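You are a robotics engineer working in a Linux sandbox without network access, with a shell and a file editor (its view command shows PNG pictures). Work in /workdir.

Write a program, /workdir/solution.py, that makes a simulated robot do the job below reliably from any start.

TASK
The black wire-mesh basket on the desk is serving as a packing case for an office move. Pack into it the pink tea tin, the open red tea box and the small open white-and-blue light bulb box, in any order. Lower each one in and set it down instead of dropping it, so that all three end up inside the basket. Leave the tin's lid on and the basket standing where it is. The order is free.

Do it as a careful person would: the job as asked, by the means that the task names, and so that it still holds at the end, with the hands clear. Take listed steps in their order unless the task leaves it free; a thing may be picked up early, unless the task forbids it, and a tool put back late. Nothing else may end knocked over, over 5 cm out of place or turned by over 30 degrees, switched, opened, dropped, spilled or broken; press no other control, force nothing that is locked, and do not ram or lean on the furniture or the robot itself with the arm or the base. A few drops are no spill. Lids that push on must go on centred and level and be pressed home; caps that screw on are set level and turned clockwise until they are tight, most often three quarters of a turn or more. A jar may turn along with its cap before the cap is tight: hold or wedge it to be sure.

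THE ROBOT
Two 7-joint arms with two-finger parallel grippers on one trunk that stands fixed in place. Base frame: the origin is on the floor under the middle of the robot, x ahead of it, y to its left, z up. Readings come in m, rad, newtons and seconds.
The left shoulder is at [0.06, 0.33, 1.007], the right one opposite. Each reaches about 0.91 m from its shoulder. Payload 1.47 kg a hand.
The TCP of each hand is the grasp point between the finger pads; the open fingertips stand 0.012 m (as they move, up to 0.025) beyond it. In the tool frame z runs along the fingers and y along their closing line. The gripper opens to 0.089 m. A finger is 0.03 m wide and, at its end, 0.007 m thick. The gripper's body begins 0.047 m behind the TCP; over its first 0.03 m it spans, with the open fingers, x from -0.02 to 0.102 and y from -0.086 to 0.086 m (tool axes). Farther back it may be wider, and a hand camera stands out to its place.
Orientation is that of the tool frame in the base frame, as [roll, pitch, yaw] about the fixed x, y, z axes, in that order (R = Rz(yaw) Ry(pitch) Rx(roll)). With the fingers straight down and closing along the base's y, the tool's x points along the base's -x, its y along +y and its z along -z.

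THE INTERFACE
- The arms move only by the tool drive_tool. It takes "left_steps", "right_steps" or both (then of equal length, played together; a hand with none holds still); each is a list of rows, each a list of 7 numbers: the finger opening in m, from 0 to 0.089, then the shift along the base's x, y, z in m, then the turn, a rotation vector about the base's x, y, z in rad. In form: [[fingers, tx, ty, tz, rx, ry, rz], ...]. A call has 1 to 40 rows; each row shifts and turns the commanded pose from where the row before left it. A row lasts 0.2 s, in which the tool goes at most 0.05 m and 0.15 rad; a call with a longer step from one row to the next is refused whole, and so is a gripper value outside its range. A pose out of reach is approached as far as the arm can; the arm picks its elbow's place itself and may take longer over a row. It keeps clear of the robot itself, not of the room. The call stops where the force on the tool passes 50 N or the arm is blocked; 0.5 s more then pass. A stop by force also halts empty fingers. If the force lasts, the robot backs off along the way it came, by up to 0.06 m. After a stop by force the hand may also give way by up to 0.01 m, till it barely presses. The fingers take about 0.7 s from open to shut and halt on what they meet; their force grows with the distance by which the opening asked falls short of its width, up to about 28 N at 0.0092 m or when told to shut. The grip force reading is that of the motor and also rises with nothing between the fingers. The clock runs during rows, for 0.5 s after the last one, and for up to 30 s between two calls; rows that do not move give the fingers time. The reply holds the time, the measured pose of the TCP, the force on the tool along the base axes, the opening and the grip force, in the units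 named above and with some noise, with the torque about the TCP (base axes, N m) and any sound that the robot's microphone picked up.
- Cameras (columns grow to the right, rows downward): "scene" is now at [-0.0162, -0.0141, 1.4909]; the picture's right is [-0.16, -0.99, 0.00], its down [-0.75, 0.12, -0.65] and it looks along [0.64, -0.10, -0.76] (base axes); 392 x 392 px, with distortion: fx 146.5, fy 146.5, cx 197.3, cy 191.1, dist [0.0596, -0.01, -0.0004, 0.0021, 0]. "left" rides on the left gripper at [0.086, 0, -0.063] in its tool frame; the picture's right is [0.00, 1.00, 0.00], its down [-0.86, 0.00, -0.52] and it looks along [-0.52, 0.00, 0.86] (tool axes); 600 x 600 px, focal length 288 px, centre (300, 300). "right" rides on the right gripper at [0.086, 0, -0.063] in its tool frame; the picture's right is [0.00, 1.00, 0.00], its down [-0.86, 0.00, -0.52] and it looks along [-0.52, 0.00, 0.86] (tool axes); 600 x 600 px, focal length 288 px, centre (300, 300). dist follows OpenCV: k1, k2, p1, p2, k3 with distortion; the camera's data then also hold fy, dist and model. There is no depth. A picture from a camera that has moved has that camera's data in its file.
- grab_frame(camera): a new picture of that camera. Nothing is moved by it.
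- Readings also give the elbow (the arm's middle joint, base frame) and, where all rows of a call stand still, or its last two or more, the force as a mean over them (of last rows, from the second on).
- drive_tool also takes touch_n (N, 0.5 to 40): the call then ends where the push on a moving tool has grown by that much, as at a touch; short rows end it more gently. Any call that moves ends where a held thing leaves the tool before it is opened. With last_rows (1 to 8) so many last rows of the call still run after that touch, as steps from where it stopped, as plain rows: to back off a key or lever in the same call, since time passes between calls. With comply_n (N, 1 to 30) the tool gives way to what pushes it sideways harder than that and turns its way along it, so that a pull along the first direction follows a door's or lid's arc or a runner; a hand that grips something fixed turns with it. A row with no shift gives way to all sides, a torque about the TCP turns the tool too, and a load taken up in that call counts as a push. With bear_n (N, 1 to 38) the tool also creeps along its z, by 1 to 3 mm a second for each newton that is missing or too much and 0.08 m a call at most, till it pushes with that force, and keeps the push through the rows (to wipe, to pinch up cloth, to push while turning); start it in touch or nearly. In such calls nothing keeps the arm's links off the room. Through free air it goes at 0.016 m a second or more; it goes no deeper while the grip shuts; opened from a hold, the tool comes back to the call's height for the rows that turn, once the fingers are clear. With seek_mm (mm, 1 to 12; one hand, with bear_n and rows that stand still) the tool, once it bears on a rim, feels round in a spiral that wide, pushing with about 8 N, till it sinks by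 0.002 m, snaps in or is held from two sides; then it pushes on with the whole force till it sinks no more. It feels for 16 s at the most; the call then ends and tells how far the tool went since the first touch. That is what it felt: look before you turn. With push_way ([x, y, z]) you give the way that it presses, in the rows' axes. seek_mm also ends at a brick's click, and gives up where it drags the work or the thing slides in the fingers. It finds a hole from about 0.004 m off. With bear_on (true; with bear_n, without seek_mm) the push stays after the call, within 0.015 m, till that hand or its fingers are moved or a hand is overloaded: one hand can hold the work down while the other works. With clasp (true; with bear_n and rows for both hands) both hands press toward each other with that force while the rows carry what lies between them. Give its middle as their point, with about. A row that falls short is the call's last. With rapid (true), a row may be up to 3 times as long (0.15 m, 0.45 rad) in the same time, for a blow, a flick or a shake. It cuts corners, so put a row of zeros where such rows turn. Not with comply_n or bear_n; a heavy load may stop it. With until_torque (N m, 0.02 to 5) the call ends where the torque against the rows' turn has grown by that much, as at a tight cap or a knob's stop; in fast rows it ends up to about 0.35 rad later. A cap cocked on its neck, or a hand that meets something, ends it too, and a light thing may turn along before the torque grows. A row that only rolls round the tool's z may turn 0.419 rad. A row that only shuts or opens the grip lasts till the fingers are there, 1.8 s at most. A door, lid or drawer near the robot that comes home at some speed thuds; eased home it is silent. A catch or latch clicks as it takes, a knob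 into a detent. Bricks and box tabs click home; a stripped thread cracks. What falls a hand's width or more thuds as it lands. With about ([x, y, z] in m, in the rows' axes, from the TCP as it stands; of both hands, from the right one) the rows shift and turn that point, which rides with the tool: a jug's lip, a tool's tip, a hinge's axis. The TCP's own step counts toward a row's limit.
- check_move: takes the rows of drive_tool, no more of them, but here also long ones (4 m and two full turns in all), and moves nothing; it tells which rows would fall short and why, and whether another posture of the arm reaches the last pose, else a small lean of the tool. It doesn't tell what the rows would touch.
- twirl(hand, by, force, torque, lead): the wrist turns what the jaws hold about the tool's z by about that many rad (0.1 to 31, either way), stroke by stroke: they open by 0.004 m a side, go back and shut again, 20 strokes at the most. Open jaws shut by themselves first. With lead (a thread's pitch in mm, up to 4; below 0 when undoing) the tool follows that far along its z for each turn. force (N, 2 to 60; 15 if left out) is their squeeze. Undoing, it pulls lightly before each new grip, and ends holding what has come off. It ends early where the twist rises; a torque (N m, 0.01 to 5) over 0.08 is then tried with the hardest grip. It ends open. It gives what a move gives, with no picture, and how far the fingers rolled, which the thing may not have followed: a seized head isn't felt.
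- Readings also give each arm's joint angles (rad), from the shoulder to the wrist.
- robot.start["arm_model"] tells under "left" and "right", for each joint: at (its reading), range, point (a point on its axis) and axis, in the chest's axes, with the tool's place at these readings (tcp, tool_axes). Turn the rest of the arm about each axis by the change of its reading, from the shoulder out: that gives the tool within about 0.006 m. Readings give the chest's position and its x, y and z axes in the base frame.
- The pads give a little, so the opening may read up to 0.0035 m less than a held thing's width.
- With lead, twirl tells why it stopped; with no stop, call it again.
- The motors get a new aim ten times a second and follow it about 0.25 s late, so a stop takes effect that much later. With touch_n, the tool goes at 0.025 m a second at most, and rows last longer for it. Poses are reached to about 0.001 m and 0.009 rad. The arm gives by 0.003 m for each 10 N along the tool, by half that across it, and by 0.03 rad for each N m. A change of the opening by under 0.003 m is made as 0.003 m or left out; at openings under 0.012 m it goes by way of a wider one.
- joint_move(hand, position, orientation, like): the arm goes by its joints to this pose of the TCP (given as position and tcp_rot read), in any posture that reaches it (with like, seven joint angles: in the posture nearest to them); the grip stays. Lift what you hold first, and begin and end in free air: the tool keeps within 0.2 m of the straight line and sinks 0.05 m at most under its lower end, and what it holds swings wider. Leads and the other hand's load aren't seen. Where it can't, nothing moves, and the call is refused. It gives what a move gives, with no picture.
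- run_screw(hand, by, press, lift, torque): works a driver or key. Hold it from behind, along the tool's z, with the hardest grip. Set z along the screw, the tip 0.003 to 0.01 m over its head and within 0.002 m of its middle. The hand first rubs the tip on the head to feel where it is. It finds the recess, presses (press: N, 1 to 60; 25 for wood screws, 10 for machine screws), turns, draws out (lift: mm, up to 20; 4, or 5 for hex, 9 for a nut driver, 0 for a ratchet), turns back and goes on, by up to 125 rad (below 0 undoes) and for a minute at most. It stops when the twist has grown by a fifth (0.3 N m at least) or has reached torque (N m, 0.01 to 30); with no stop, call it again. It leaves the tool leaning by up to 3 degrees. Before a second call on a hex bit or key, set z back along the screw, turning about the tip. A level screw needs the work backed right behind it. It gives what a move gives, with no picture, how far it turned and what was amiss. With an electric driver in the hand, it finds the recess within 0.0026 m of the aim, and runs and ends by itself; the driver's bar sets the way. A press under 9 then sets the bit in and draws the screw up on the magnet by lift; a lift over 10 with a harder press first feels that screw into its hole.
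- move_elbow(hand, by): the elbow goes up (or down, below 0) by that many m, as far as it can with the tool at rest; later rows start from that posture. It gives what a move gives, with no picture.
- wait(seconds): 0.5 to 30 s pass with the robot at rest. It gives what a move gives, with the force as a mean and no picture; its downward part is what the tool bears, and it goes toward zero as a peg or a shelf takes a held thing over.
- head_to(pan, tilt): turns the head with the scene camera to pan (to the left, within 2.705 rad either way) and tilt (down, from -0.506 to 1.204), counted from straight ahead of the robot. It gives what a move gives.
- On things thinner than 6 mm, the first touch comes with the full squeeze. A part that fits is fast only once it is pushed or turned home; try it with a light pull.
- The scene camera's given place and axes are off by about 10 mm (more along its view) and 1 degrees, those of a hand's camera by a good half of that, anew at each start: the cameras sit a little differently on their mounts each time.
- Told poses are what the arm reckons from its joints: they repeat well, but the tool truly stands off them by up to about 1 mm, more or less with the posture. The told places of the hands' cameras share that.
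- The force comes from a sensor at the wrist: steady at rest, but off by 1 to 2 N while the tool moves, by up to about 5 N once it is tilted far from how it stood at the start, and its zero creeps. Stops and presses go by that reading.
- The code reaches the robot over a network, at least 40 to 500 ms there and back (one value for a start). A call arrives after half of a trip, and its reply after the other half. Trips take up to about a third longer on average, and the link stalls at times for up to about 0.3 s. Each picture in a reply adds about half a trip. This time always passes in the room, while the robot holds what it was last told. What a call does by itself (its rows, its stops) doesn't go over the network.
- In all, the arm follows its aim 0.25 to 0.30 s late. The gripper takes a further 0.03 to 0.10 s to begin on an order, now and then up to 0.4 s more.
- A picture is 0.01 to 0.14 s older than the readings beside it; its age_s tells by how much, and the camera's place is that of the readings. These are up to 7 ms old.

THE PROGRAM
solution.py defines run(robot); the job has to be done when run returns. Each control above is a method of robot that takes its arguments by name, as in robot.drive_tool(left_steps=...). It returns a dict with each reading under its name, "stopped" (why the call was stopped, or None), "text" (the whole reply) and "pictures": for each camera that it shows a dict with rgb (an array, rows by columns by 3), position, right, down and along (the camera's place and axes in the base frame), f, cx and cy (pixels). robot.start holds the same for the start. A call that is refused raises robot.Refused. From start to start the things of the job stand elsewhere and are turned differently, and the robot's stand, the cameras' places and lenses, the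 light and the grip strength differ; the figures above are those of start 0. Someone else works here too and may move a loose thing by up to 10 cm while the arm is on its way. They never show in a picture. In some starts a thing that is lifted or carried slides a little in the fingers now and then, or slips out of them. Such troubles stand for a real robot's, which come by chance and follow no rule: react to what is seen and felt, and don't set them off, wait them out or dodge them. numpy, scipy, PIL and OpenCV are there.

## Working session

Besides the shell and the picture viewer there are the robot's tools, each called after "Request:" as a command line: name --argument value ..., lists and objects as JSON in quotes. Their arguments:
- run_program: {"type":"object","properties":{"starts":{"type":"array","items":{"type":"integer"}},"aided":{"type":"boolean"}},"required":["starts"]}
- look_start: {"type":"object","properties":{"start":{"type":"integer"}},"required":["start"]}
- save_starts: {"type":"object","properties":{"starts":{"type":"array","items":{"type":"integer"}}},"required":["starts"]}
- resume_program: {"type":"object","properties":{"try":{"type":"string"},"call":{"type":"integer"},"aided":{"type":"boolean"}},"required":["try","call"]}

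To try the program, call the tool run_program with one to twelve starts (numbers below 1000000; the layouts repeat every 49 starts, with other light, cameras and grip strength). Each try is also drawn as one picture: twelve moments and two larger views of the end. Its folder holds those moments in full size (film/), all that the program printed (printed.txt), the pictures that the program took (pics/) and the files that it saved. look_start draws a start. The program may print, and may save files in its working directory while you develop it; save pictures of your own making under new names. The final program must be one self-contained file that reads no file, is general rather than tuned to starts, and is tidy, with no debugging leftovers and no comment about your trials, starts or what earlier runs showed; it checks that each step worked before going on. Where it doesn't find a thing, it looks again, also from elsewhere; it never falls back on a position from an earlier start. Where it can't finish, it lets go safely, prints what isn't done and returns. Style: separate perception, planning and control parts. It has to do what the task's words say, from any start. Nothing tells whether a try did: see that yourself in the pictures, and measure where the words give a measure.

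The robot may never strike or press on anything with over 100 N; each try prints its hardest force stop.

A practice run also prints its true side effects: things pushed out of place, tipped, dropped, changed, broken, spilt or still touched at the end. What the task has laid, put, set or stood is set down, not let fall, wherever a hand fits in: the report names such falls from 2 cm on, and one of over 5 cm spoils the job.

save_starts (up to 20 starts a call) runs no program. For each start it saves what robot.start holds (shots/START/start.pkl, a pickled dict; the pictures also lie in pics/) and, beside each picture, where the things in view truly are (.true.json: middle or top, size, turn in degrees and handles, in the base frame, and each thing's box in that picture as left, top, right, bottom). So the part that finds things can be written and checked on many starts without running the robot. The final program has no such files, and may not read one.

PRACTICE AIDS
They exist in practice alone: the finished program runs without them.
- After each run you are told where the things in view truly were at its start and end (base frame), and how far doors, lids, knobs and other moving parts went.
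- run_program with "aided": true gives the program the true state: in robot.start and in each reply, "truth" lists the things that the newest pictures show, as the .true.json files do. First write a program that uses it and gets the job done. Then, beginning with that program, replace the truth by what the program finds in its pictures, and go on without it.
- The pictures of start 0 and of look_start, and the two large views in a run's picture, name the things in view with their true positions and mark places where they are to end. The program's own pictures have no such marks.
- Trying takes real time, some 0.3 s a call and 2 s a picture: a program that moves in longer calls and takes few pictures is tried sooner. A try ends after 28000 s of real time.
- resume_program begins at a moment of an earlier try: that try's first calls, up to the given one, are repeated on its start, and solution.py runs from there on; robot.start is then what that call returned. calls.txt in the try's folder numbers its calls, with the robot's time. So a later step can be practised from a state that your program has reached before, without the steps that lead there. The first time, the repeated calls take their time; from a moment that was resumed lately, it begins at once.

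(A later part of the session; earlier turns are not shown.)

```bash
cd /workdir && ls && cat build.sh && wc -l src/* && cat src/a_head.py src/d_ctrl.py
```

```text
__pycache__
build.sh
cal.py
cal2.pkl
devx
ds.py
ds2.py
e_stub.py
exp1.py
exp2.py
exp3.py
exp4.py
exp5.py
exp6.py
exp7.py
exp8.py
exp9.py
explib.py
fk.py
layouts.pkl
lib.py
mkscenes.py
mock0.py
mont.py
mounts.pkl
old
par.sh
pics
runs
runs.py
scenes0.pkl
scenes1.pkl
shots
solution.py
src
start0
summ.py
t1.py
t2.py
t3.py
t4.py
tarm.py
tarm2.py
tclut.py
tcol.py
tedge.py
tfind.py
tfit.py
theld.py
tlast.py
tlast2.py
tlie.py
tmarg.py
tmem.py
tmoved.py
tout.py
tout2.py
tover.py
tplan.py
tplan2.py
tplan3.py
tplan4.py
tplan5.py
tplan6.py
tring.py
trk.py
tshape.py
tslip.py
util.py
varm.py
viz
#!/bin/bash
cd /workdir; cat src/a_head.py src/b*.py src/c_plan.py src/d_ctrl.py src/e_job.py "$@" > solution.py; python3 -m py_compile solution.py && wc -l solution.py
  100 src/a_head.py
  171 src/b1_view.py
  123 src/b2_fit.py
  111 src/b3_find.py
  154 src/b4_scene.py
  507 src/c_plan.py
  130 src/d_ctrl.py
   54 src/dev.py
  207 src/e_job.py
 1557 total
"""Packs the light bulb box, the tea tin and the tea box into the mesh basket.

The wrist must stay above the rim, so the hand reaches the basket's floor only with
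a tall thing. The bulb box is therefore stood on the floor, the tin is laid on it
and the tea box is set on the tin, all below the rim. The tin offers only its lid
to a hand from above, so it is first laid on its side on the desk and then carried
by its body. A thing that the packing arm cannot reach is first set down, by the
other arm, on a free part of the desk.

Parts: measures, perception, planning, control, the job.
"""
import itertools
from dataclasses import dataclass, replace
from functools import cached_property

import cv2
import numpy as np
from scipy import ndimage
from scipy.optimize import least_squares
from scipy.spatial.transform import Rotation

# =============================================================================
# Measures (metres, radians, base frame)
# =============================================================================

DESK = 0.75
BASKET_FLOOR = DESK + 0.005
BASKET_RIM = DESK + 0.29
FOOT_RADIUS, RIM_RADIUS = 0.106, 0.127

TIN, BULB, TEA = "tea tin", "light bulb box", "tea box"
PACKING_ORDER = (BULB, TIN, TEA)
SIZE = {TIN: (0.082, 0.082, 0.116), BULB: (0.062, 0.062, 0.118), TEA: (0.140, 0.066, 0.078)}

SIDES = ("left", "right")
OUTWARD = {"left": 1.0, "right": -1.0}
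SHOULDER = {side: np.array([0.06, 0.33 * OUTWARD[side], 1.007]) for side in SIDES}
UPPER_ARM, FOREARM, FOREARM_KINK, FOREARM_SAG = 0.2977, 0.3512, 0.22, 0.08
WRIST_BACK, WRIST_ASIDE, ARM_RADIUS = 0.247, 0.076, 0.048
FULL_OPENING, FINGERTIP = 0.089, 0.02
CAMERA_ON_TOOL = np.array([0.086, 0.0, -0.063])
CAMERA_AXES = np.array([[0.0, -0.855, -0.518], [1.0, 0.0, 0.0], [0.0, -0.518, 0.855]])


def wrap(angle, period=2 * np.pi):
    """The equivalent of an angle that is nearest to zero."""
    return (angle + period / 2) % period - period / 2


def heading(angle):
    return np.stack([np.cos(angle), np.sin(angle)], -1)


def unit(vectors):
    return vectors / np.maximum(np.linalg.norm(vectors, axis=-1, keepdims=True), 1e-9)


def grid(*axes):
    """All combinations of the axes' values, one to a row."""
    return np.array(list(itertools.product(*axes)), float)


@dataclass(frozen=True)
class Box:
    """A thing at rest: middle, heading of its first edge, edges (the last upright), level it stands on."""
    x: float
    y: float
    yaw: float
    size: tuple
    base: float = DESK

    @property
    def xy(self):
        return np.array([self.x, self.y])

    @property
    def top(self):
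        return self.base + self.size[2]

    @property
    def middle(self):
        return np.array([self.x, self.y, self.base + self.size[2] / 2])

    @property
    def axes(self):
        c, s = np.cos(self.yaw), np.sin(self.yaw)
        return np.array([[c, -s, 0], [s, c, 0], [0, 0, 1]])

    def points(self, fractions):
        """Points given in fractions (-1 to 1) of the half edges."""
        return self.middle + (fractions * np.array(self.size) / 2) @ self.axes.T

    def distance(self, points):
        """Signed distance of points from the surface."""
        excess = np.abs((points - self.middle) @ self.axes) - np.array(self.size) / 2
        return np.linalg.norm(np.maximum(excess, 0), axis=-1) + np.minimum(excess.max(-1), 0)


CORNERS = grid((-1, 1), (-1, 1), (-1, 1))



# =============================================================================
# Control
# =============================================================================

ROW_SHIFT, ROW_TURN, ROWS_PER_CALL = 0.045, 0.135, 40
CARRY_SHIFT, GENTLE_SHIFT, LANDING_SHIFT = 0.035, 0.005, 0.0025
TOUCH_FORCE = 3.5
LEAST_SQUEEZE, THINNEST = 0.0015, 0.014


class Hand:
    """One arm with its gripper and camera."""

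    def __init__(self, robot, side):
        self.robot, self.side = robot, side
        self.reading = robot.start
        self.opening = FULL_OPENING
        self.mount, self.cast = None, None
        yaw = np.arctan2(self.axes[1, 0], self.axes[0, 0])
        way = np.sign(robot.start["arm_model"][side]["axis"][6][2])
        wound = bearing(side, self.position) + way * self.read("joint angles")[6]
        self.pose = np.r_[self.position, wound + wrap(yaw - wound), 0.0]

    def read(self, what):
        return self.reading[f"{self.side}_{what}"]

    @property
    def position(self):
        return np.array(self.read("position"))

    @property
    def axes(self):
        return Rotation.from_euler("xyz", self.read("tcp_rot")).as_matrix()

    @property
    def gap(self):
        return self.read("finger_gap")

    def holds(self, grip):
        """Whether something of the right width keeps the fingers from closing as far as they were told."""
        return self.gap - self.opening > LEAST_SQUEEZE and -THINNEST < self.gap - grip.size[1] < 0.005

    def drive(self, rows, **options):
        rows = [[float(self.opening), *map(float, row)] for row in rows]
        try:
            self.reading = self.robot.drive_tool(**{f"{self.side}_steps": rows}, **options)
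        except self.robot.Refused:
            return False
        return self.reading["stopped"] is None

    def sample_path(self, waypoints, shift):
        """Poses from here through the waypoints, near enough to each other to be rows."""
        poses, start = [], np.r_[self.position, self.pose[3:]]
        for end in waypoints:
            count = int(np.linalg.norm(end[:3] - start[:3]) / shift) + 1
            while True:
                leg = np.linspace(start, end, count + 1)
                axes = Rotation.from_matrix(tool_axes(self.side, leg))
                if (axes[1:] * axes[:-1].inv()).magnitude().max() < ROW_TURN or count > 100:
                    break
                count += 1 + count // 8
            poses.extend(leg[1:])
            start = end
        return np.array(poses)

    def move(self, *waypoints, shift=ROW_SHIFT, **options):
        """Goes through the waypoints; tells whether it got to the last."""
        poses = self.sample_path([np.array(waypoint, float) for waypoint in waypoints], shift)
        axes = Rotation.from_matrix(tool_axes(self.side, poses))
        places = np.vstack([self.position, poses[:, :3]])
        turns = Rotation.concatenate([Rotation.from_matrix([self.axes]), axes])
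        rows = []
        for row in np.c_[np.diff(places, axis=0), (turns[1:] * turns[:-1].inv()).as_rotvec()]:
            parts = int(np.linalg.norm(row[3:]) / 0.145) + 1
            rows += [row / parts] * parts
        ran = all(self.drive(rows[first:first + ROWS_PER_CALL], **options)
                  for first in range(0, len(rows), ROWS_PER_CALL))
        off = (np.linalg.norm(poses[:, :3] - self.position, axis=1)
               + 0.1 * (axes * Rotation.from_matrix(self.axes).inv()).magnitude())
        arrived = ran and off[-1] < 0.012
        self.pose = poses[-1] if arrived else np.r_[self.position, poses[np.argmin(off), 3:]]
        return arrived

    def feel(self, *waypoints, shift=GENTLE_SHIFT):
        """Goes slowly through the waypoints and stops at a touch; tells whether the way was free."""
        return self.move(*waypoints, shift=shift, touch_n=TOUCH_FORCE)

    def retrace(self, station, shift=CARRY_SHIFT):
        """Goes up along what is left of a station's way."""
        ahead = [pose for pose in station.way_up if pose[2] > self.pose[2] + 0.002]
        return self.move(*ahead or [station.overhead], shift=shift)

    def travel(self, pose, shift=ROW_SHIFT):
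        """Goes to a pose that is higher than all things on the desk, first straight up if need be."""
        low = self.pose[2] < BASKET_RIM + 0.1
        return self.move(*[raised(self.pose, CARRY_HEIGHT)] * int(low), pose, shift=shift)

    def park(self):
        outward = OUTWARD[self.side]
        rest = np.array([0.30, 0.47 * outward, 1.22, 0.3 * outward, 0.2])
        if np.abs(self.pose - rest).max() > 0.02:
            self.travel(rest)

    def set_fingers(self, opening):
        self.opening = opening
        self.drive([np.zeros(6)] * 3)
        if opening > 0 and self.gap < opening - 0.003:
            self.drive([np.zeros(6)] * 3)

    def look(self, load=None):
        view = View(self.robot.grab_frame(camera=self.side)["pictures"][self.side], self.gap, load)
        if self.mount is not None:
            view.seat(self.mount)
            view.cast = self.cast
        return view

    def look_from(self, poses):
        """A view from each of the poses; the first such tour also calibrates the camera."""
        self.opening = FULL_OPENING
        views = []
        for pose in poses:
            self.travel(pose)
            views.append(self.look())
        if self.mount is None:
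            self.mount, self.cast = calibrate(views), colour_cast(views)
            for view in views:
                view.cast = self.cast
        return views
```

```bash
cd /workdir && cat src/e_job.py
```

```text
# =============================================================================
# The job
# =============================================================================

TRIES_PER_THING, CHOOSY_TRIES = 10, 5
TIN_FIRST_BUDGET = 7.5
HOVER, JUST_ABOVE = 0.11, 0.035
OVERTRAVEL = 0.014
PINCH, TIP_FORCE = 0.004, 12.0


class Setback(Exception):
    """A step did not work out and the hand is empty; the job looks round a spot and carries on."""

    def __init__(self, what, spot):
        super().__init__(what)
        self.spot = spot[:2]


class Job:
    """Packs the things one by one, with one arm at work at a time."""

    def __init__(self, robot):
        self.hands = {side: Hand(robot, side) for side in SIDES}
        self.scene = Scene()
        self.set_in = set()
        self.tries = dict.fromkeys(PACKING_ORDER, 0)

    def call(self, side):
        """The hand of that side, with the other one out of its way."""
        for other in set(SIDES) - {side}:
            self.hands[other].park()
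        return self.hands[side]

    def survey(self):
        """Looks over the whole desk, and again from elsewhere if anything is missing."""
        views = []
        for tour, least in zip(DESK_TOURS, (SURE_QUALITY, FAIR_QUALITY)):
            for side in ("right", "left"):
                views += self.call(side).look_from(desk_tour(side, tour))
            self.scene.survey(views, least)
            if len(self.scene.boxes) == len(SIZE):
                break

    def look_again(self, name, spot):
        """Looks round a spot, and into the basket if that is near; then, if need be, over the whole desk."""
        scene = self.scene
        known = {name, *scene.boxes}
        from_basket = np.linalg.norm(spot - scene.basket)
        views = []
        for xy, spread in [(spot, 0.14)] + [(scene.basket, 0.06)] * int(from_basket < 0.2):
            views += self.call(nearer_side(xy)).look_from(tour_round(nearer_side(xy), xy, spread))
        scene.follow_basket(views, 0.2)
        scene.review(views, area_round(spot, 0.25), FAIR_QUALITY)
        if known - set(scene.boxes):
            self.survey()

    def give_up(self, hand, station, what):
        """Draws the empty hand up from a station that proved bad."""
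        self.scene.note_mishap(station)
        hand.retrace(station)
        raise Setback(what, station.pose)

    def reach_round(self, hand, name, grasp):
        """Brings the open hand down round a thing, correcting its aim from pictures on the way."""
        hand.opening = grasp.opening
        if not (hand.travel(grasp.overhead) and hand.move(grasp.risen(grasp.grip.depth + HOVER), shift=CARRY_SHIFT)):
            self.give_up(hand, grasp, f"the hand did not get to the {name}")
        for rises in ((grasp.grip.depth + JUST_ABOVE,), (STRAIGHT_RISE, 0.0)):
            expected, views = self.scene.boxes[name], [hand.look()]
            moved = self.scene.moved_neighbour(name, views) if self.scene.refit(name, views) else name
            if moved:
                hand.retrace(grasp)
                raise Setback(f"the {moved} is not where it was", self.scene.boxes[moved].xy)
            grasp = grasp.following(expected, self.scene.boxes[name])
            if not hand.feel(*map(grasp.risen, rises)):
                self.give_up(hand, grasp, f"the hand met something on its way round the {name}")
        if not self.scene.glimpses(name, [hand.look()]):
            self.give_up(hand, grasp, f"the {name} is not seen between the fingers")
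        return grasp

    def close_on(self, hand, name, grasp, opening):
        hand.set_fingers(opening)
        if not hand.holds(grasp.grip):
            hand.set_fingers(grasp.opening)
            self.give_up(hand, grasp, f"the fingers did not close properly on the {name}")

    def abandon(self, hand, name, station, what):
        """Opens the hand and draws it up from a thing whose place is no longer known."""
        del self.scene.boxes[name]
        hand.set_fingers(station.opening)
        hand.travel(raised(hand.pose, CARRY_HEIGHT))
        raise Setback(what, hand.position)

    def check_hold(self, hand, name, station):
        if not hand.holds(station.grip):
            self.abandon(hand, name, station, f"the {name} slipped out of the fingers")

    def lower(self, hand, name, station, choosy):
        """Carries the held thing to a station and feels its way down. Returns the station as it
        turned out; or None, with the thing held up again, if it didn't come to rest about there."""
        arrived = hand.travel(station.overhead, CARRY_SHIFT)
        self.check_hold(hand, name, station)
        if self.scene.in_basket(station.box) and self.scene.follow_basket([hand.look(station.grip.in_tool(CORNERS))], 0.11):
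            return None
        if arrived:
            lowest = min(station.pose[2] - OVERTRAVEL, station.grip.lowest_in_basket)
            touched = (not hand.feel(*station.way_up[1::-1], station.risen(0.02))
                       or not hand.feel(raised(station.pose, lowest), shift=LANDING_SHIFT))
            self.check_hold(hand, name, station)
            landed = station.landed_at(hand.pose)
            if touched and (landed.box.base < station.box.base + 0.01 or not choosy and landed.box.top < BASKET_RIM):
                return landed
        self.scene.note_mishap(station)
        hand.retrace(station)
        self.check_hold(hand, name, station)
        return None

    def let_go(self, hand, name, station):
        """Frees the thing, draws the hand up and checks that the thing rests where it was put."""
        self.scene.boxes[name] = station.box
        hand.set_fingers(station.opening)
        hand.move(station.risen(STRAIGHT_RISE), shift=CARRY_SHIFT / 3)
        hand.move(station.risen(station.grip.depth + HOVER), shift=CARRY_SHIFT)
        views = [hand.look()]
        hand.retrace(station)
        if not self.scene.refit(name, views + [hand.look()], 2 * SAME_PLACE):
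            raise Setback(f"the {name} does not rest as it was put", station.pose)

    def put_back(self, hand, name, grasp):
        landed = self.lower(hand, name, grasp, choosy=False)
        if not landed:
            hand.feel(raised(hand.pose, DESK))
        self.let_go(hand, name, landed or grasp.landed_at(hand.pose))

    def tip(self, hand, name, grasp, twist):
        """Lays a standing thing on its side without lifting it, in a grip light enough for it to pivot."""
        self.close_on(hand, name, grasp, grasp.grip.size[1] - PINCH)
        arc, end = grasp.tipping(twist)
        if not hand.move(*arc, touch_n=TIP_FORCE):
            self.scene.note_mishap(grasp)
            self.abandon(hand, name, grasp, f"the {name} did not tip over freely")
        self.let_go(hand, name, end)

    def carry(self, hand, name, grasp, kind):
        """Lifts a thing and sets it down in the basket or at a handier spot; failing that, puts it back."""
        self.close_on(hand, name, grasp, 0.0)
        hand.retrace(grasp)
        self.check_hold(hand, name, grasp)
        for _ in range(3):
            station = Planner(self.scene, name).destination(kind, grasp)
            landed = station and self.lower(hand, name, station, kind != PACK or self.tries[name] <= CHOOSY_TRIES)
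            if landed:
                if kind == PACK:
                    self.set_in.add(name)
                self.let_go(hand, name, landed)
                return
        self.put_back(hand, name, grasp)
        raise Setback(f"the way down was not free for the {name}", self.scene.basket)

    def make(self, name, move):
        hand = self.call(move.grasp.side)
        grasp = self.reach_round(hand, name, move.grasp)
        if move.kind == TIP:
            self.tip(hand, name, grasp, move.twist)
        else:
            self.carry(hand, name, grasp, move.kind)

    def is_packed(self, name):
        return name in self.scene.boxes and self.scene.in_basket(self.scene.boxes[name])

    def next_move(self):
        """(name, move) for the first thing in the packing order that can be moved on, or None.
        A tin that is hemmed in waits until the tea box is out of its way."""
        for name, budget in ((BULB, np.inf), (TIN, TIN_FIRST_BUDGET), (TEA, np.inf), (TIN, np.inf)):
            done = name in self.set_in and self.is_packed(name)
            if name in self.scene.boxes and self.tries[name] < TRIES_PER_THING and not done:
                move = Planner(self.scene, name, budget).next_move(self.scene.boxes[name])
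                if move:
                    return name, move
        return None

    def pack(self):
        self.survey()
        while step := self.next_move():
            name, move = step
            self.tries[name] += 1
            try:
                self.make(name, move)
            except Setback as setback:
                print(f"Looking again: {setback}.")
                self.look_again(name, setback.spot)

    def finish(self):
        for hand in self.hands.values():
            hand.park()
        for name in PACKING_ORDER:
            if not self.is_packed(name):
                print(f"Not done: the {name} is not seen in the basket.")


def run(robot):
    job = Job(robot)
    job.pack()
    job.finish()
```

```bash
cd /workdir && cat src/c_plan.py
```

```text
# =============================================================================
# Planning
#
# A hand's pose is (x, y, z, yaw, pitch): the TCP, the heading of the camera's
# side of the tool, and the swing of the fingers from plumb toward that heading.
# Where a pose is too far for the arm, the tool also leans outward as needed.
# =============================================================================

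PACK, SHIFT, TURN, TIP = "pack", "shift", "turn", "tip"
CARRY_HEIGHT = BASKET_RIM + 0.15
USABLE_REACH, USABLE_TWIST, LEAST_WRIST_BEND = 0.632, 2.85, 0.25
GRIP_DEPTHS = (0.032, 0.024, 0.015)
STRAIGHT_RISE, SWERVE_RISE = 0.048, 0.08
SAFE_INLAND = 0.13
SIDE_ROOM = 0.007
AMPLE_ROOM, FAIR_ROOM, LEAST_ROOM = 0.020, 0.007, 0.001
BRINK_COST = {TIN: 30.0, BULB: 15.0, TEA: 8.0}
RELAY_COST, LID_LIFT_COST, GOOD_ENOUGH = 2.0, 10.0, 2.5
TIP_DEPTH, TIP_BEHIND, TIP_FOOT = 0.009, 0.012, 0.035
TIP_ANGLE, TIP_SWING, TIP_TWISTS = 1.535, 0.66, np.linspace(-np.pi / 4, np.pi / 4, 7)
FOREARM_BALLS = np.vstack([grid(np.linspace(0, 0.32, 17), (0.0,), (ARM_RADIUS,)),
                           grid(np.linspace(0, 0.14, 8), (0.07,), (0.036,)),
                           grid((0.0,), (-0.025, 0.035), (0.038,))])
PALM_POINTS = np.vstack([grid((-0.02, 0.02), (-0.05, -0.025, 0, 0.025, 0.05), (-0.047,)),
                         grid((-0.04, 0.04), (-0.035, 0, 0.035), (-0.08,)),
                         grid((0.06, 0.08, 0.102), (-0.02, 0, 0.02), (-0.047,)),
                         grid((0.102,), (-0.02, 0.02), (-0.08,))])
FINGER_PROFILE = ((0.0, FINGERTIP), (0.007, FINGERTIP), (0.013, -0.015),
                  (0.022, -0.03), (0.0415, -0.047), (0.0415, -0.07))
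SKIN = np.array([f for f in grid(np.linspace(-1, 1, 5), np.linspace(-1, 1, 5), (-1, 1))
                 if np.abs(f[:2]).max() == 1])


def bearing(side, xy):
    """Heading from a shoulder to points."""
    offset = np.asarray(xy)[..., :2] - SHOULDER[side][:2]
    return np.arctan2(offset[..., 1], offset[..., 0])


def span(side, xy):
    return np.linalg.norm(np.asarray(xy)[..., :2] - SHOULDER[side][:2], axis=-1)


def nearer_side(xy):
    return min(SIDES, key=lambda side: span(side, xy))


def upright_axes(yaw, pitch):
    """Tool axes (columns) without any lean."""
    angles = np.stack(np.broadcast_arrays(np.pi, -np.asarray(pitch), yaw), -1)
    return Rotation.from_euler("xyz", angles).as_matrix()


def forearm_way(side, wrists, kink=FOREARM_KINK):
    """Direction of the forearm toward each place of the wrist, with the elbow up."""
    out = wrists - SHOULDER[side]
    length = np.linalg.norm(out, axis=1)
    bend = np.arccos(np.clip((FOREARM ** 2 + length ** 2 - UPPER_ARM ** 2) / (2 * FOREARM * length), -1, 1))
    slope = bend + kink - np.arcsin(out[:, 2] / length)
    return np.c_[unit(out[:, :2]) * np.cos(slope)[:, None], -np.sin(slope)]


def wrist_of(side, poses, axes):
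    """The wrist lies behind the tool and a little aside, toward the elbow."""
    finger_way = axes[:, :, 2]
    wrists = flanges = poses[:, :3] - WRIST_BACK * finger_way
    for _ in range(3):
        way = forearm_way(side, wrists)
        wrists = flanges - WRIST_ASIDE * unit(way - finger_way * (way * finger_way).sum(1, keepdims=True))
    return wrists


def out_of_reach(side, poses, axes):
    return np.linalg.norm(wrist_of(side, poses, axes) - SHOULDER[side], axis=1) > USABLE_REACH


def comfortable(side, poses):
    """Whether the arm reaches poses without a lean, with its wrist bent downward and not wound up."""
    axes = upright_axes(poses[:, 3], poses[:, 4])
    way = forearm_way(side, wrist_of(side, poses, axes))
    bend = (np.cross(way, axes[:, :, 2]) * unit(np.cross([0, 0, 1], way))).sum(1)
    twist = np.abs(poses[:, 3] - bearing(side, poses))
    return ~out_of_reach(side, poses, axes) & (bend > LEAST_WRIST_BEND) & (twist < USABLE_TWIST)


def tool_axes(side, poses):
    """Tool axes of poses, with the least outward lean that brings each within reach."""
    axes = upright_axes(poses[:, 3], poses[:, 4])
    far = np.flatnonzero(out_of_reach(side, poses, axes))
    if len(far):
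        leans = np.linspace(0.01, 1.0, 100)
        hinges = np.c_[heading(bearing(side, poses[far]) - np.pi / 2), np.zeros(len(far))]
        turns = Rotation.from_rotvec((hinges[:, None] * leans[:, None]).reshape(-1, 3)).as_matrix()
        leaning = turns @ np.repeat(axes[far], len(leans), 0)
        still_far = out_of_reach(side, np.repeat(poses[far], len(leans), 0), leaning).reshape(len(far), -1)
        still_far[:, -1] = False
        axes[far] = leaning.reshape(len(far), -1, 3, 3)[np.arange(len(far)), still_far.argmin(1)]
    return axes


def arm_balls(side, poses, axes):
    """Centres and radii of balls that fill the forearm, its outward bow, and the wrist."""
    wrists = wrist_of(side, poses, axes)
    back = -forearm_way(side, wrists, FOREARM_KINK - FOREARM_SAG)
    outward = OUTWARD[side] * unit(np.cross(back, [0, 0, 1]))
    forearm = wrists[:, None] + FOREARM_BALLS[:, :1] * back[:, None] + FOREARM_BALLS[:, 1:2] * outward[:, None]
    neck = poses[:, None, :3] - np.linspace(0.10, WRIST_BACK, 6)[:, None] * axes[:, None, :, 2]
    return np.concatenate([forearm, neck], 1), np.r_[FOREARM_BALLS[:, 2], [ARM_RADIUS] * 6]


def hand_points(opening):
    """Points on the hand's surface, in the tool frame."""
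    fingers = [(x, way * (opening / 2 + out), z)
               for x in (-0.015, 0.015) for way in (-1, 1) for out, z in FINGER_PROFILE]
    return np.vstack([fingers, PALM_POINTS])


def basket_distance(points, centre, inside):
    """Distance of points from the basket's wall, negative on its wrong side."""
    radial = np.linalg.norm(points[..., :2] - centre, axis=-1) - FOOT_RADIUS
    height = points[..., 2] - DESK
    flare, depth = RIM_RADIUS - FOOT_RADIUS, BASKET_RIM - DESK
    share = np.clip((radial * flare + height * depth) / (flare ** 2 + depth ** 2), 0, 1)
    distance = np.hypot(radial - share * flare, height - share * depth)
    wrong = (share < 1) & ((radial > share * flare) == inside)
    return np.where(wrong, -distance, distance) - 0.003


@dataclass(frozen=True)
class Grip:
    """How a thing sits in a hand: its edges (along the hand's heading, across the jaws,
    upright), the hand's pitch, and the TCP's place ahead of its middle and under its top."""
    size: tuple
    pitch: float
    ahead: float
    depth: float

    @property
    def snug_opening(self):
        return min(FULL_OPENING, self.size[1] + 2 * SIDE_ROOM)

    @property
    def own_box(self):
        return Box(-self.ahead, 0.0, 0.0, self.size, self.depth - self.size[2])

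    @property
    def fits_palm(self):
        return self.own_box.distance(PALM_POINTS @ upright_axes(0.0, self.pitch).T).min() > FAIR_ROOM

    @property
    def lowest_in_basket(self):
        """The least height of the TCP at which the wrist is still above the rim."""
        return BASKET_RIM + ARM_RADIUS + FAIR_ROOM - WRIST_BACK * np.cos(self.pitch)

    def poses(self, places, base):
        """Hand poses that have the thing resting at places (x, y, hand's yaw) on a level."""
        xy = places[:, :2] + self.ahead * heading(places[:, 2])
        z = np.full(len(places), base + self.size[2] - self.depth)
        return np.c_[xy, z, places[:, 2], np.full(len(places), self.pitch)]

    def in_tool(self, fractions):
        """Points of the thing in the tool frame."""
        return self.own_box.points(fractions) @ upright_axes(0.0, self.pitch)

    def turned(self, swing=np.pi / 2):
        """The grip after a quarter turn that brings the gripped end up, with the hand swinging so far along."""
        way = -np.sign(self.ahead)
        long, _, high = self.size
        return Grip(self.size[::-1], self.pitch - way * swing,
                    way * (high / 2 - self.depth), long / 2 - abs(self.ahead))


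@dataclass(frozen=True)
class Station:
    """A hand's pose at a thing or at a place for it. The way up from it begins straight
    and then swerves by so much in x and y."""
    side: str
    grip: Grip
    pose: np.ndarray
    opening: float
    swerve: np.ndarray
    cost: float = 0.0

    @property
    def box(self):
        x, y = self.pose[:2] - self.grip.ahead * heading(self.pose[3])
        return Box(x, y, self.pose[3], self.grip.size, self.pose[2] + self.grip.depth - self.grip.size[2])

    def risen(self, rise):
        aside = self.swerve * np.clip((rise - STRAIGHT_RISE) / SWERVE_RISE, 0, 1)
        return self.pose + np.r_[aside, rise, 0, 0]

    @property
    def overhead(self):
        return self.risen(CARRY_HEIGHT - self.pose[2])

    @property
    def way_up(self):
        return [self.risen(STRAIGHT_RISE), self.risen(STRAIGHT_RISE + SWERVE_RISE), self.overhead]

    def following(self, old, new):
        """The same station for a thing that has turned out to stand a little differently."""
        turn = new.yaw - old.yaw
        xy = new.xy + self.grip.ahead * heading(self.pose[3] + turn)
        return replace(self, pose=np.r_[xy, self.pose[2], self.pose[3] + turn, self.pose[4]])

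    def landed_at(self, pose):
        """The same station after a touch-down at a pose; a small rise means that the thing slid in the fingers."""
        rise = pose[2] - self.pose[2]
        slide = rise if -0.01 < rise < self.grip.depth + FINGERTIP else 0.0
        return replace(self, pose=pose, grip=replace(self.grip, depth=self.grip.depth - slide))

    def tipping(self, twist):
        """Poses that twist the gripped thing on the spot and roll it over the far edge of its foot, and the station
        at their end. The hand swings along until the thing is past its balance; from there it pivots in the fingers."""
        box, way = self.box, -np.sign(self.grip.ahead)
        yaws = box.yaw + np.linspace(0, twist, 6)
        twisting = self.grip.poses(grid((box.x,), (box.y,), yaws), box.base)
        behind, above = TIP_FOOT + abs(self.grip.ahead), self.pose[2] - box.base
        tilts = np.linspace(0, TIP_ANGLE, 21)[1:]
        advance = behind * (1 - np.cos(tilts)) + above * np.sin(tilts)
        rise = behind * np.sin(tilts) - above * (1 - np.cos(tilts))
        rolling = twisting[-1] + np.c_[np.outer(way * advance, heading(yaws[-1])), rise,
                                       0 * tilts, -way * np.minimum(tilts, TIP_SWING)]
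        grip = self.grip.turned(TIP_SWING)
        end = replace(self, grip=grip, pose=raised(rolling[-1], box.base + grip.size[2] - grip.depth))
        return np.vstack([twisting[1:]] * int(abs(twist) > 0.01) + [rolling]), end


@dataclass(frozen=True)
class Move:
    """One handling of a thing, with the rough cost of all that is then needed to get it into the basket."""
    kind: str
    grasp: Station
    cost: float
    twist: float = 0.0


def raised(pose, z):
    return np.r_[pose[:2], z, pose[3:]]


def by_cost(options):
    return sorted(options, key=lambda option: option.cost)


def cheapest(options):
    return min(filter(None, options), key=lambda option: option.cost, default=None)


def cost_of(option):
    return option.cost if option else np.inf


def tightness(room):
    return 100 * max(AMPLE_ROOM - room, 0) + 200 * max(FAIR_ROOM - room, 0) if room > LEAST_ROOM else np.inf


class Planner:
    """Chooses moves, grips and places for a thing that keep hand, arm and load clear of all that the scene knows of."""

    def __init__(self, scene, name, budget=np.inf):
        self.scene, self.name, self.budget = scene, name, budget
        self.others = scene.others(name)
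        self.packed = [box for box in self.others if scene.in_basket(box)]
        self.slots = {}

    def clearance(self, points, inside):
        """Distance of points from the basket's wall and the other things."""
        return np.min([basket_distance(points, self.scene.basket, inside)]
                      + [box.distance(points) for box in self.others], 0)

    def room(self, station, poses, laden=True):
        """Least free distance at each pose, and how deep the hand dips into the clutter."""
        box = station.box
        inside = self.scene.in_basket(box)
        axes = tool_axes(station.side, poses)
        hand, load = (poses[:, None, :3] + np.einsum("nij,kj->nki", axes, points)
                      for points in (hand_points(station.opening), station.grip.in_tool(SKIN)))
        arm, radii = arm_balls(station.side, poses, axes)
        gaps = [self.clearance(hand, inside), self.clearance(arm, inside) - radii, hand[..., 2] - DESK + 0.008]
        if laden:
            brush = 0.0 if inside else 0.012
            gaps += [basket_distance(load, self.scene.basket, inside) + brush]
            gaps += [other.distance(load) + brush for other in self.others if other.top > box.base + 0.01]
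        return np.concatenate(gaps, 1).min(1), 0.0 if inside else self.scene.clutter.dip(hand).max()

    def way_cost(self, station, lead_in=(), laden=True):
        """How risky and awkward a station is, with the poses that lead to it and its whole way up."""
        side, grip, pose = station.side, station.grip, station.pose
        way = [*lead_in, *map(station.risen, np.arange(0, CARRY_HEIGHT - pose[2], 0.02))]
        rooms, dip = self.room(station, np.array(way), laden)
        twist = abs(pose[3] - bearing(side, pose))
        return (tightness(rooms.min()) + 20 * dip + 1.5 * abs(grip.pitch) + 25 * (GRIP_DEPTHS[0] - grip.depth)
                + 0.5 * max(twist - 1.8, 0) + 5 * max(twist - 2.6, 0) + 5 * max(span(side, pose) - 0.6, 0)
                + 4 * self.scene.mishaps_near(side, pose))

    def stations(self, side, grip, places, base, opening, swerves=((np.zeros(2), 0.0),), keep=4):
        """The best of the places (x, y, yaw) as stations, each with the best of the swerves."""
        ahead = bearing(side, places)
        poses = grip.poses(np.c_[places[:, :2], ahead + wrap(places[:, 2] - ahead)], base)
        poses = poses[comfortable(side, poses) & comfortable(side, poses + [0, 0, STRAIGHT_RISE, 0, 0])]
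        if not len(poses):
            return []
        rooms, _ = self.room(Station(side, grip, poses[0], opening, swerves[0][0]), poses)
        found = []
        for pose in poses[[i for i in np.argsort(-rooms)[:keep] if rooms[i] > LEAST_ROOM]]:
            ways = [Station(side, grip, pose, opening, swerve, cost) for swerve, cost in swerves]
            found.append(cheapest(replace(way, cost=way.cost + self.way_cost(way)) for way in ways))
        return by_cost(station for station in found if station.cost < np.inf)

    def brink(self, xy):
        """By how much a spot is too near the desk's edge for a load to be held over it."""
        return max(SAFE_INLAND - self.scene.clutter.inland(xy), 0.0)

    def swerves(self, box):
        """Ways to veer while lifting a thing, with their costs: off the basket's flaring wall, and in from the desk's edge."""
        away = box.xy - self.scene.basket
        clear = unit(away) * 0.04 * (FOOT_RADIUS < np.linalg.norm(away) < 0.24)
        inward = min(self.brink(box.xy + clear), 0.07)
        ways = [clear + (share * inward, 0.0) for share in ((1.0, 0.5, 0.0) if inward > 0.01 else (0.0,))]
        return [(way, BRINK_COST[self.name] * self.brink(box.xy + 0.7 * way)) for way in ways]

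    def grasps(self, box, grips, skews=(0.0,)):
        """Stations for taking a thing with each of the grips (pitch, ahead, depth)."""
        swerves, found = self.swerves(box), []
        for quarter, (pitch, ahead, depth) in itertools.product((0, 1), grips):
            grip = Grip((box.size[quarter], box.size[1 - quarter], box.size[2]), pitch, ahead, depth)
            spare = FULL_OPENING - grip.size[1]
            if spare < 0.006 or abs(ahead) > grip.size[0] / 2 - 0.015 or not grip.fits_palm:
                continue
            for side, skew in itertools.product(SIDES, skews):
                if abs(skew) < 14 * spare:
                    places = np.array([(box.x, box.y, box.yaw + skew + (quarter + half) * np.pi / 2) for half in (0, 2)])
                    opening = min(grip.snug_opening + 0.04 * abs(skew) + 0.02 * (len(skews) == 1), FULL_OPENING)
                    found += [replace(station, cost=station.cost + 3 * abs(skew) + 30 * abs(ahead))
                              for station in self.stations(side, grip, places, box.base, opening, swerves)]
        return by_cost(found)

    def plain_grasps(self, box):
        return self.grasps(box, grid(np.linspace(-0.5, 0.5, 5), (0.0,), GRIP_DEPTHS))

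    def awkward_grasps(self, box):
        """Steep, off the middle or askew. The tin is only taken near its middle, clear of its lid."""
        offsets = (-0.015, 0.015) if self.name == TIN else (-0.035, -0.015, 0.015, 0.035)
        return self.grasps(box, grid(np.linspace(-0.75, 0.75, 7), offsets, GRIP_DEPTHS[2:]), (0.0, -0.2, 0.2, -0.36, 0.36))

    def turning_grasps(self, box):
        """Grasps slanting over one end of a thing, from which the hand can turn it to rest as it is to be packed."""
        reach = (max(box.size) if self.name == BULB else min(box.size[:2])) / 2 - GRIP_DEPTHS[1]
        grips = [(way * pitch, -way * reach, 0.02) for way in (-1, 1) for pitch in (0.65, 0.785, 0.92)]
        return [grasp for grasp in self.grasps(box, grips)
                if self.rests_right(grasp.grip.size[::-1]) and grasp.grip.turned().fits_palm]

    def rests_right(self, size):
        """The bulb box is packed standing, the others lying."""
        return (size[2] == max(size)) == (self.name == BULB)

    def basket_spots(self):
        """The level to pack on, yaws, and (spot, cost) pairs: the middle of the floor, or of the highest packed thing."""
        if not self.packed:
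            away = heading(bearing(nearer_side(self.scene.basket), self.scene.basket))
            spots = [(self.scene.basket + shift * away, 25 * shift) for shift in (0.0, 0.01, 0.02)]
            return BASKET_FLOOR, np.arange(12) * np.pi / 6, spots
        support = max(self.packed, key=lambda box: box.top)
        inward = unit(self.scene.basket - support.xy)
        spots = [(support.xy + shift * inward, 150 * shift) for shift in (0.0, 0.008, 0.016)]
        return support.top, support.yaw + np.arange(4) * np.pi / 2, spots

    def slot(self, side, grip):
        """The best station for setting the held thing down in the basket, or None."""
        if (side, grip) not in self.slots:
            level, yaws, spots = self.basket_spots()
            self.slots[side, grip] = cheapest(
                replace(station, cost=station.cost + cost) for (x, y), cost in spots
                for station in self.stations(side, grip, grid((x,), (y,), yaws), level, grip.snug_opening))
        return self.slots[side, grip]

    def packing(self, grasps):
        """The best move with which one arm takes the thing and packs it, or None."""
        best = None
        for grasp in grasps[:24]:
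            slot = grasp.cost < cost_of(best) and self.slot(grasp.side, grasp.grip)
            best = cheapest([best, slot and Move(PACK, grasp, grasp.cost + slot.cost)])
        return best

    def tipping_cost(self, grasp, twist):
        """How risky it is to lay the tin on its side from a grasp."""
        arc, end = grasp.tipping(twist)
        lying, clutter = end.box, self.scene.clutter
        lane = replace(lying, size=(lying.size[0], *SIZE[TIN][1:])).points(SKIN)
        inland, bare = clutter.inland(lying.middle), clutter.bare_round(lane).min()
        room = self.clearance(np.vstack([lane, replace(grasp.box, yaw=lying.yaw).points(SKIN)]), False).min()
        cost = tightness(room - 0.008) + tightness(bare) / 2 + 20 * self.brink(lying.xy) + 1.5 * abs(twist)
        if cost < np.inf and inland > 0.035 and end.grip.fits_palm and comfortable(grasp.side, arc).all():
            return cost + self.way_cost(end, arc[::2], laden=False)
        return np.inf

    def tipping(self, box):
        """The best move that lays the standing tin on its side, or None."""
        grips = [(way * pitch, -way * TIP_BEHIND, TIP_DEPTH) for way in (-1, 1) for pitch in np.linspace(0, TIP_SWING, 4)]
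        moves = by_cost(Move(TIP, grasp, grasp.cost + self.tipping_cost(grasp, twist), twist)
                        for grasp in self.grasps(box, grips) for twist in TIP_TWISTS)
        best, ends = None, []
        for move in moves:
            lying = move.grasp.tipping(move.twist)[1].box
            if move.cost < cost_of(best) and all(np.linalg.norm(lying.xy - xy) > 0.01 for xy in ends):
                ends.append(lying.xy)
                grasps = self.plain_grasps(lying)
                onward = min(cost_of(self.packing(grasps)), cost_of(cheapest(grasps)) + RELAY_COST + GOOD_ENOUGH / 2)
                best = cheapest([best, replace(move, cost=move.cost + onward)])
        return best if cost_of(best) < np.inf else None

    def prospect(self, box):
        """Roughly, the cost of getting the thing into the basket from a spot of the desk."""
        if self.rests_right(box.size):
            return cost_of(self.packing(self.plain_grasps(box)))
        return cost_of(self.tipping(box) if self.name == TIN else cheapest(self.turning_grasps(box)))

    def desk_spots(self, side, packer, size, near):
        """Free spots of the desk that both arms reach, the handiest first."""
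        spots = grid(np.arange(0.36, 0.72, 0.02), np.arange(-0.6, 0.61, 0.02))
        radius = np.hypot(*size[:2]) / 2
        spans = np.stack([span(side, spots), span(packer, spots)])
        from_basket = np.linalg.norm(spots - self.scene.basket, axis=1) - radius
        from_things = np.min([np.ones(len(spots))] + [
            box.distance(np.c_[spots, np.full(len(spots), box.middle[2])]) for box in self.others], 0) - radius
        inland = self.scene.clutter.inland(spots)
        free = ((spans.max(0) < 0.72) & (spans.min(0) > 0.33) & (from_basket > 0.14) & (from_things > 0.03)
                & (inland > 0.06) & (self.scene.clutter.bare_round(spots) > radius))
        cost = (np.maximum(spans.max(0) - 0.6, 0) + np.maximum(0.21 - from_basket, 0) + np.maximum(0.09 - from_things, 0)
                + 0.6 * np.maximum(0.11 - inland, 0) + 0.03 * np.linalg.norm(spots - near, axis=1))
        return best_apart(spots[free], -cost[free], 5, 0.035)

    def staging(self, side, grip, near):
        """A station at which to leave the held thing on the desk, with the cost of all that follows; or None."""
        best = None
        for packer in sorted(SIDES, key=lambda arm: span(arm, self.scene.basket)):
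            for spot in self.desk_spots(side, packer, grip.size, near):
                middle = (bearing(side, spot) + bearing(packer, spot)) / 2
                places = np.array([(*spot, middle + turn) for turn in np.linspace(-2.4, 2.4, 9)])
                for station in self.stations(side, grip, places, DESK, FULL_OPENING, keep=9)[:3]:
                    if station.cost < cost_of(best):
                        best = cheapest([best, replace(station, cost=station.cost + self.prospect(station.box))])
                if cost_of(best) < GOOD_ENOUGH + 1.5 * abs(grip.pitch):
                    return best
        return best if cost_of(best) < np.inf else None

    def destination(self, kind, grasp):
        """Where to set the thing down after taking it, or None."""
        if kind == PACK:
            return self.slot(grasp.side, grasp.grip)
        return self.staging(grasp.side, grasp.grip.turned() if kind == TURN else grasp.grip, grasp.pose[:2])

    def relay(self, kind, grasps, best, penalty):
        """The better of a move and the best one that leaves the thing elsewhere on the desk."""
        for side in SIDES:
            for grasp in [grasp for grasp in grasps if grasp.side == side][:2]:
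                station = grasp.cost + penalty < min(cost_of(best), self.budget) and self.destination(kind, grasp)
                if station:
                    best = cheapest([best, Move(kind, grasp, grasp.cost + penalty + station.cost)])
                    break
        return best

    def next_move(self, box):
        """The best next move for the thing, or None if there is none within the budget."""
        grasps = self.plain_grasps(box)
        if cost_of(cheapest(grasps)) > 1.5:
            grasps = by_cost(grasps + self.awkward_grasps(box))
        if self.rests_right(box.size):
            direct, penalty = self.packing(grasps), RELAY_COST
        elif self.name == TIN:
            direct, penalty = self.tipping(box), LID_LIFT_COST
        else:
            direct, penalty = self.relay(TURN, self.turning_grasps(box), None, 0.0), 4 * RELAY_COST
        move = self.relay(SHIFT, grasps, direct, penalty)
        return move if cost_of(move) < self.budget else None


def camera_pose(place, yaw, pitch):
    """The hand's pose that has its camera at a place."""
    return np.r_[place - upright_axes(yaw, pitch) @ CAMERA_ON_TOOL, yaw, pitch]


DESK_TOURS = (
    ((0.45, 0.40, 1.32, -1.2, 0.30), (0.52, 0.15, 1.32, -0.3, 0.55),
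     (0.42, 0.33, 1.30, 0.0, 0.80), (0.52, 0.50, 1.28, 1.0, 0.35)),
    ((0.42, 0.05, 1.30, -0.6, 0.70), (0.64, 0.22, 1.28, -0.3, 0.60),
     (0.64, 0.46, 1.28, 0.3, 0.60), (0.42, 0.64, 1.28, 0.6, 0.65)))


def desk_tour(side, tour):
    """Poses from which a hand's camera sees its half of the desk; tours give the left camera's place, yaw and pitch."""
    outward = OUTWARD[side]
    return [camera_pose([x, y * outward, z], yaw * outward, pitch) for x, y, z, yaw, pitch in tour]


def tour_round(side, xy, spread):
    """Poses from which a hand's camera looks down on a spot from three sides."""
    poses = []
    for out, aside in ((-0.5, -1.0), (0.5, 0.0), (-0.5, 1.0)):
        radius = np.clip(span(side, xy) + out * spread, 0.38, 0.68)
        angle = np.clip(bearing(side, xy) + aside * spread / radius, -1.1, 1.1)
        poses.append(camera_pose(np.r_[SHOULDER[side][:2] + radius * heading(angle), 1.28], angle, 0.55))
    return poses
```

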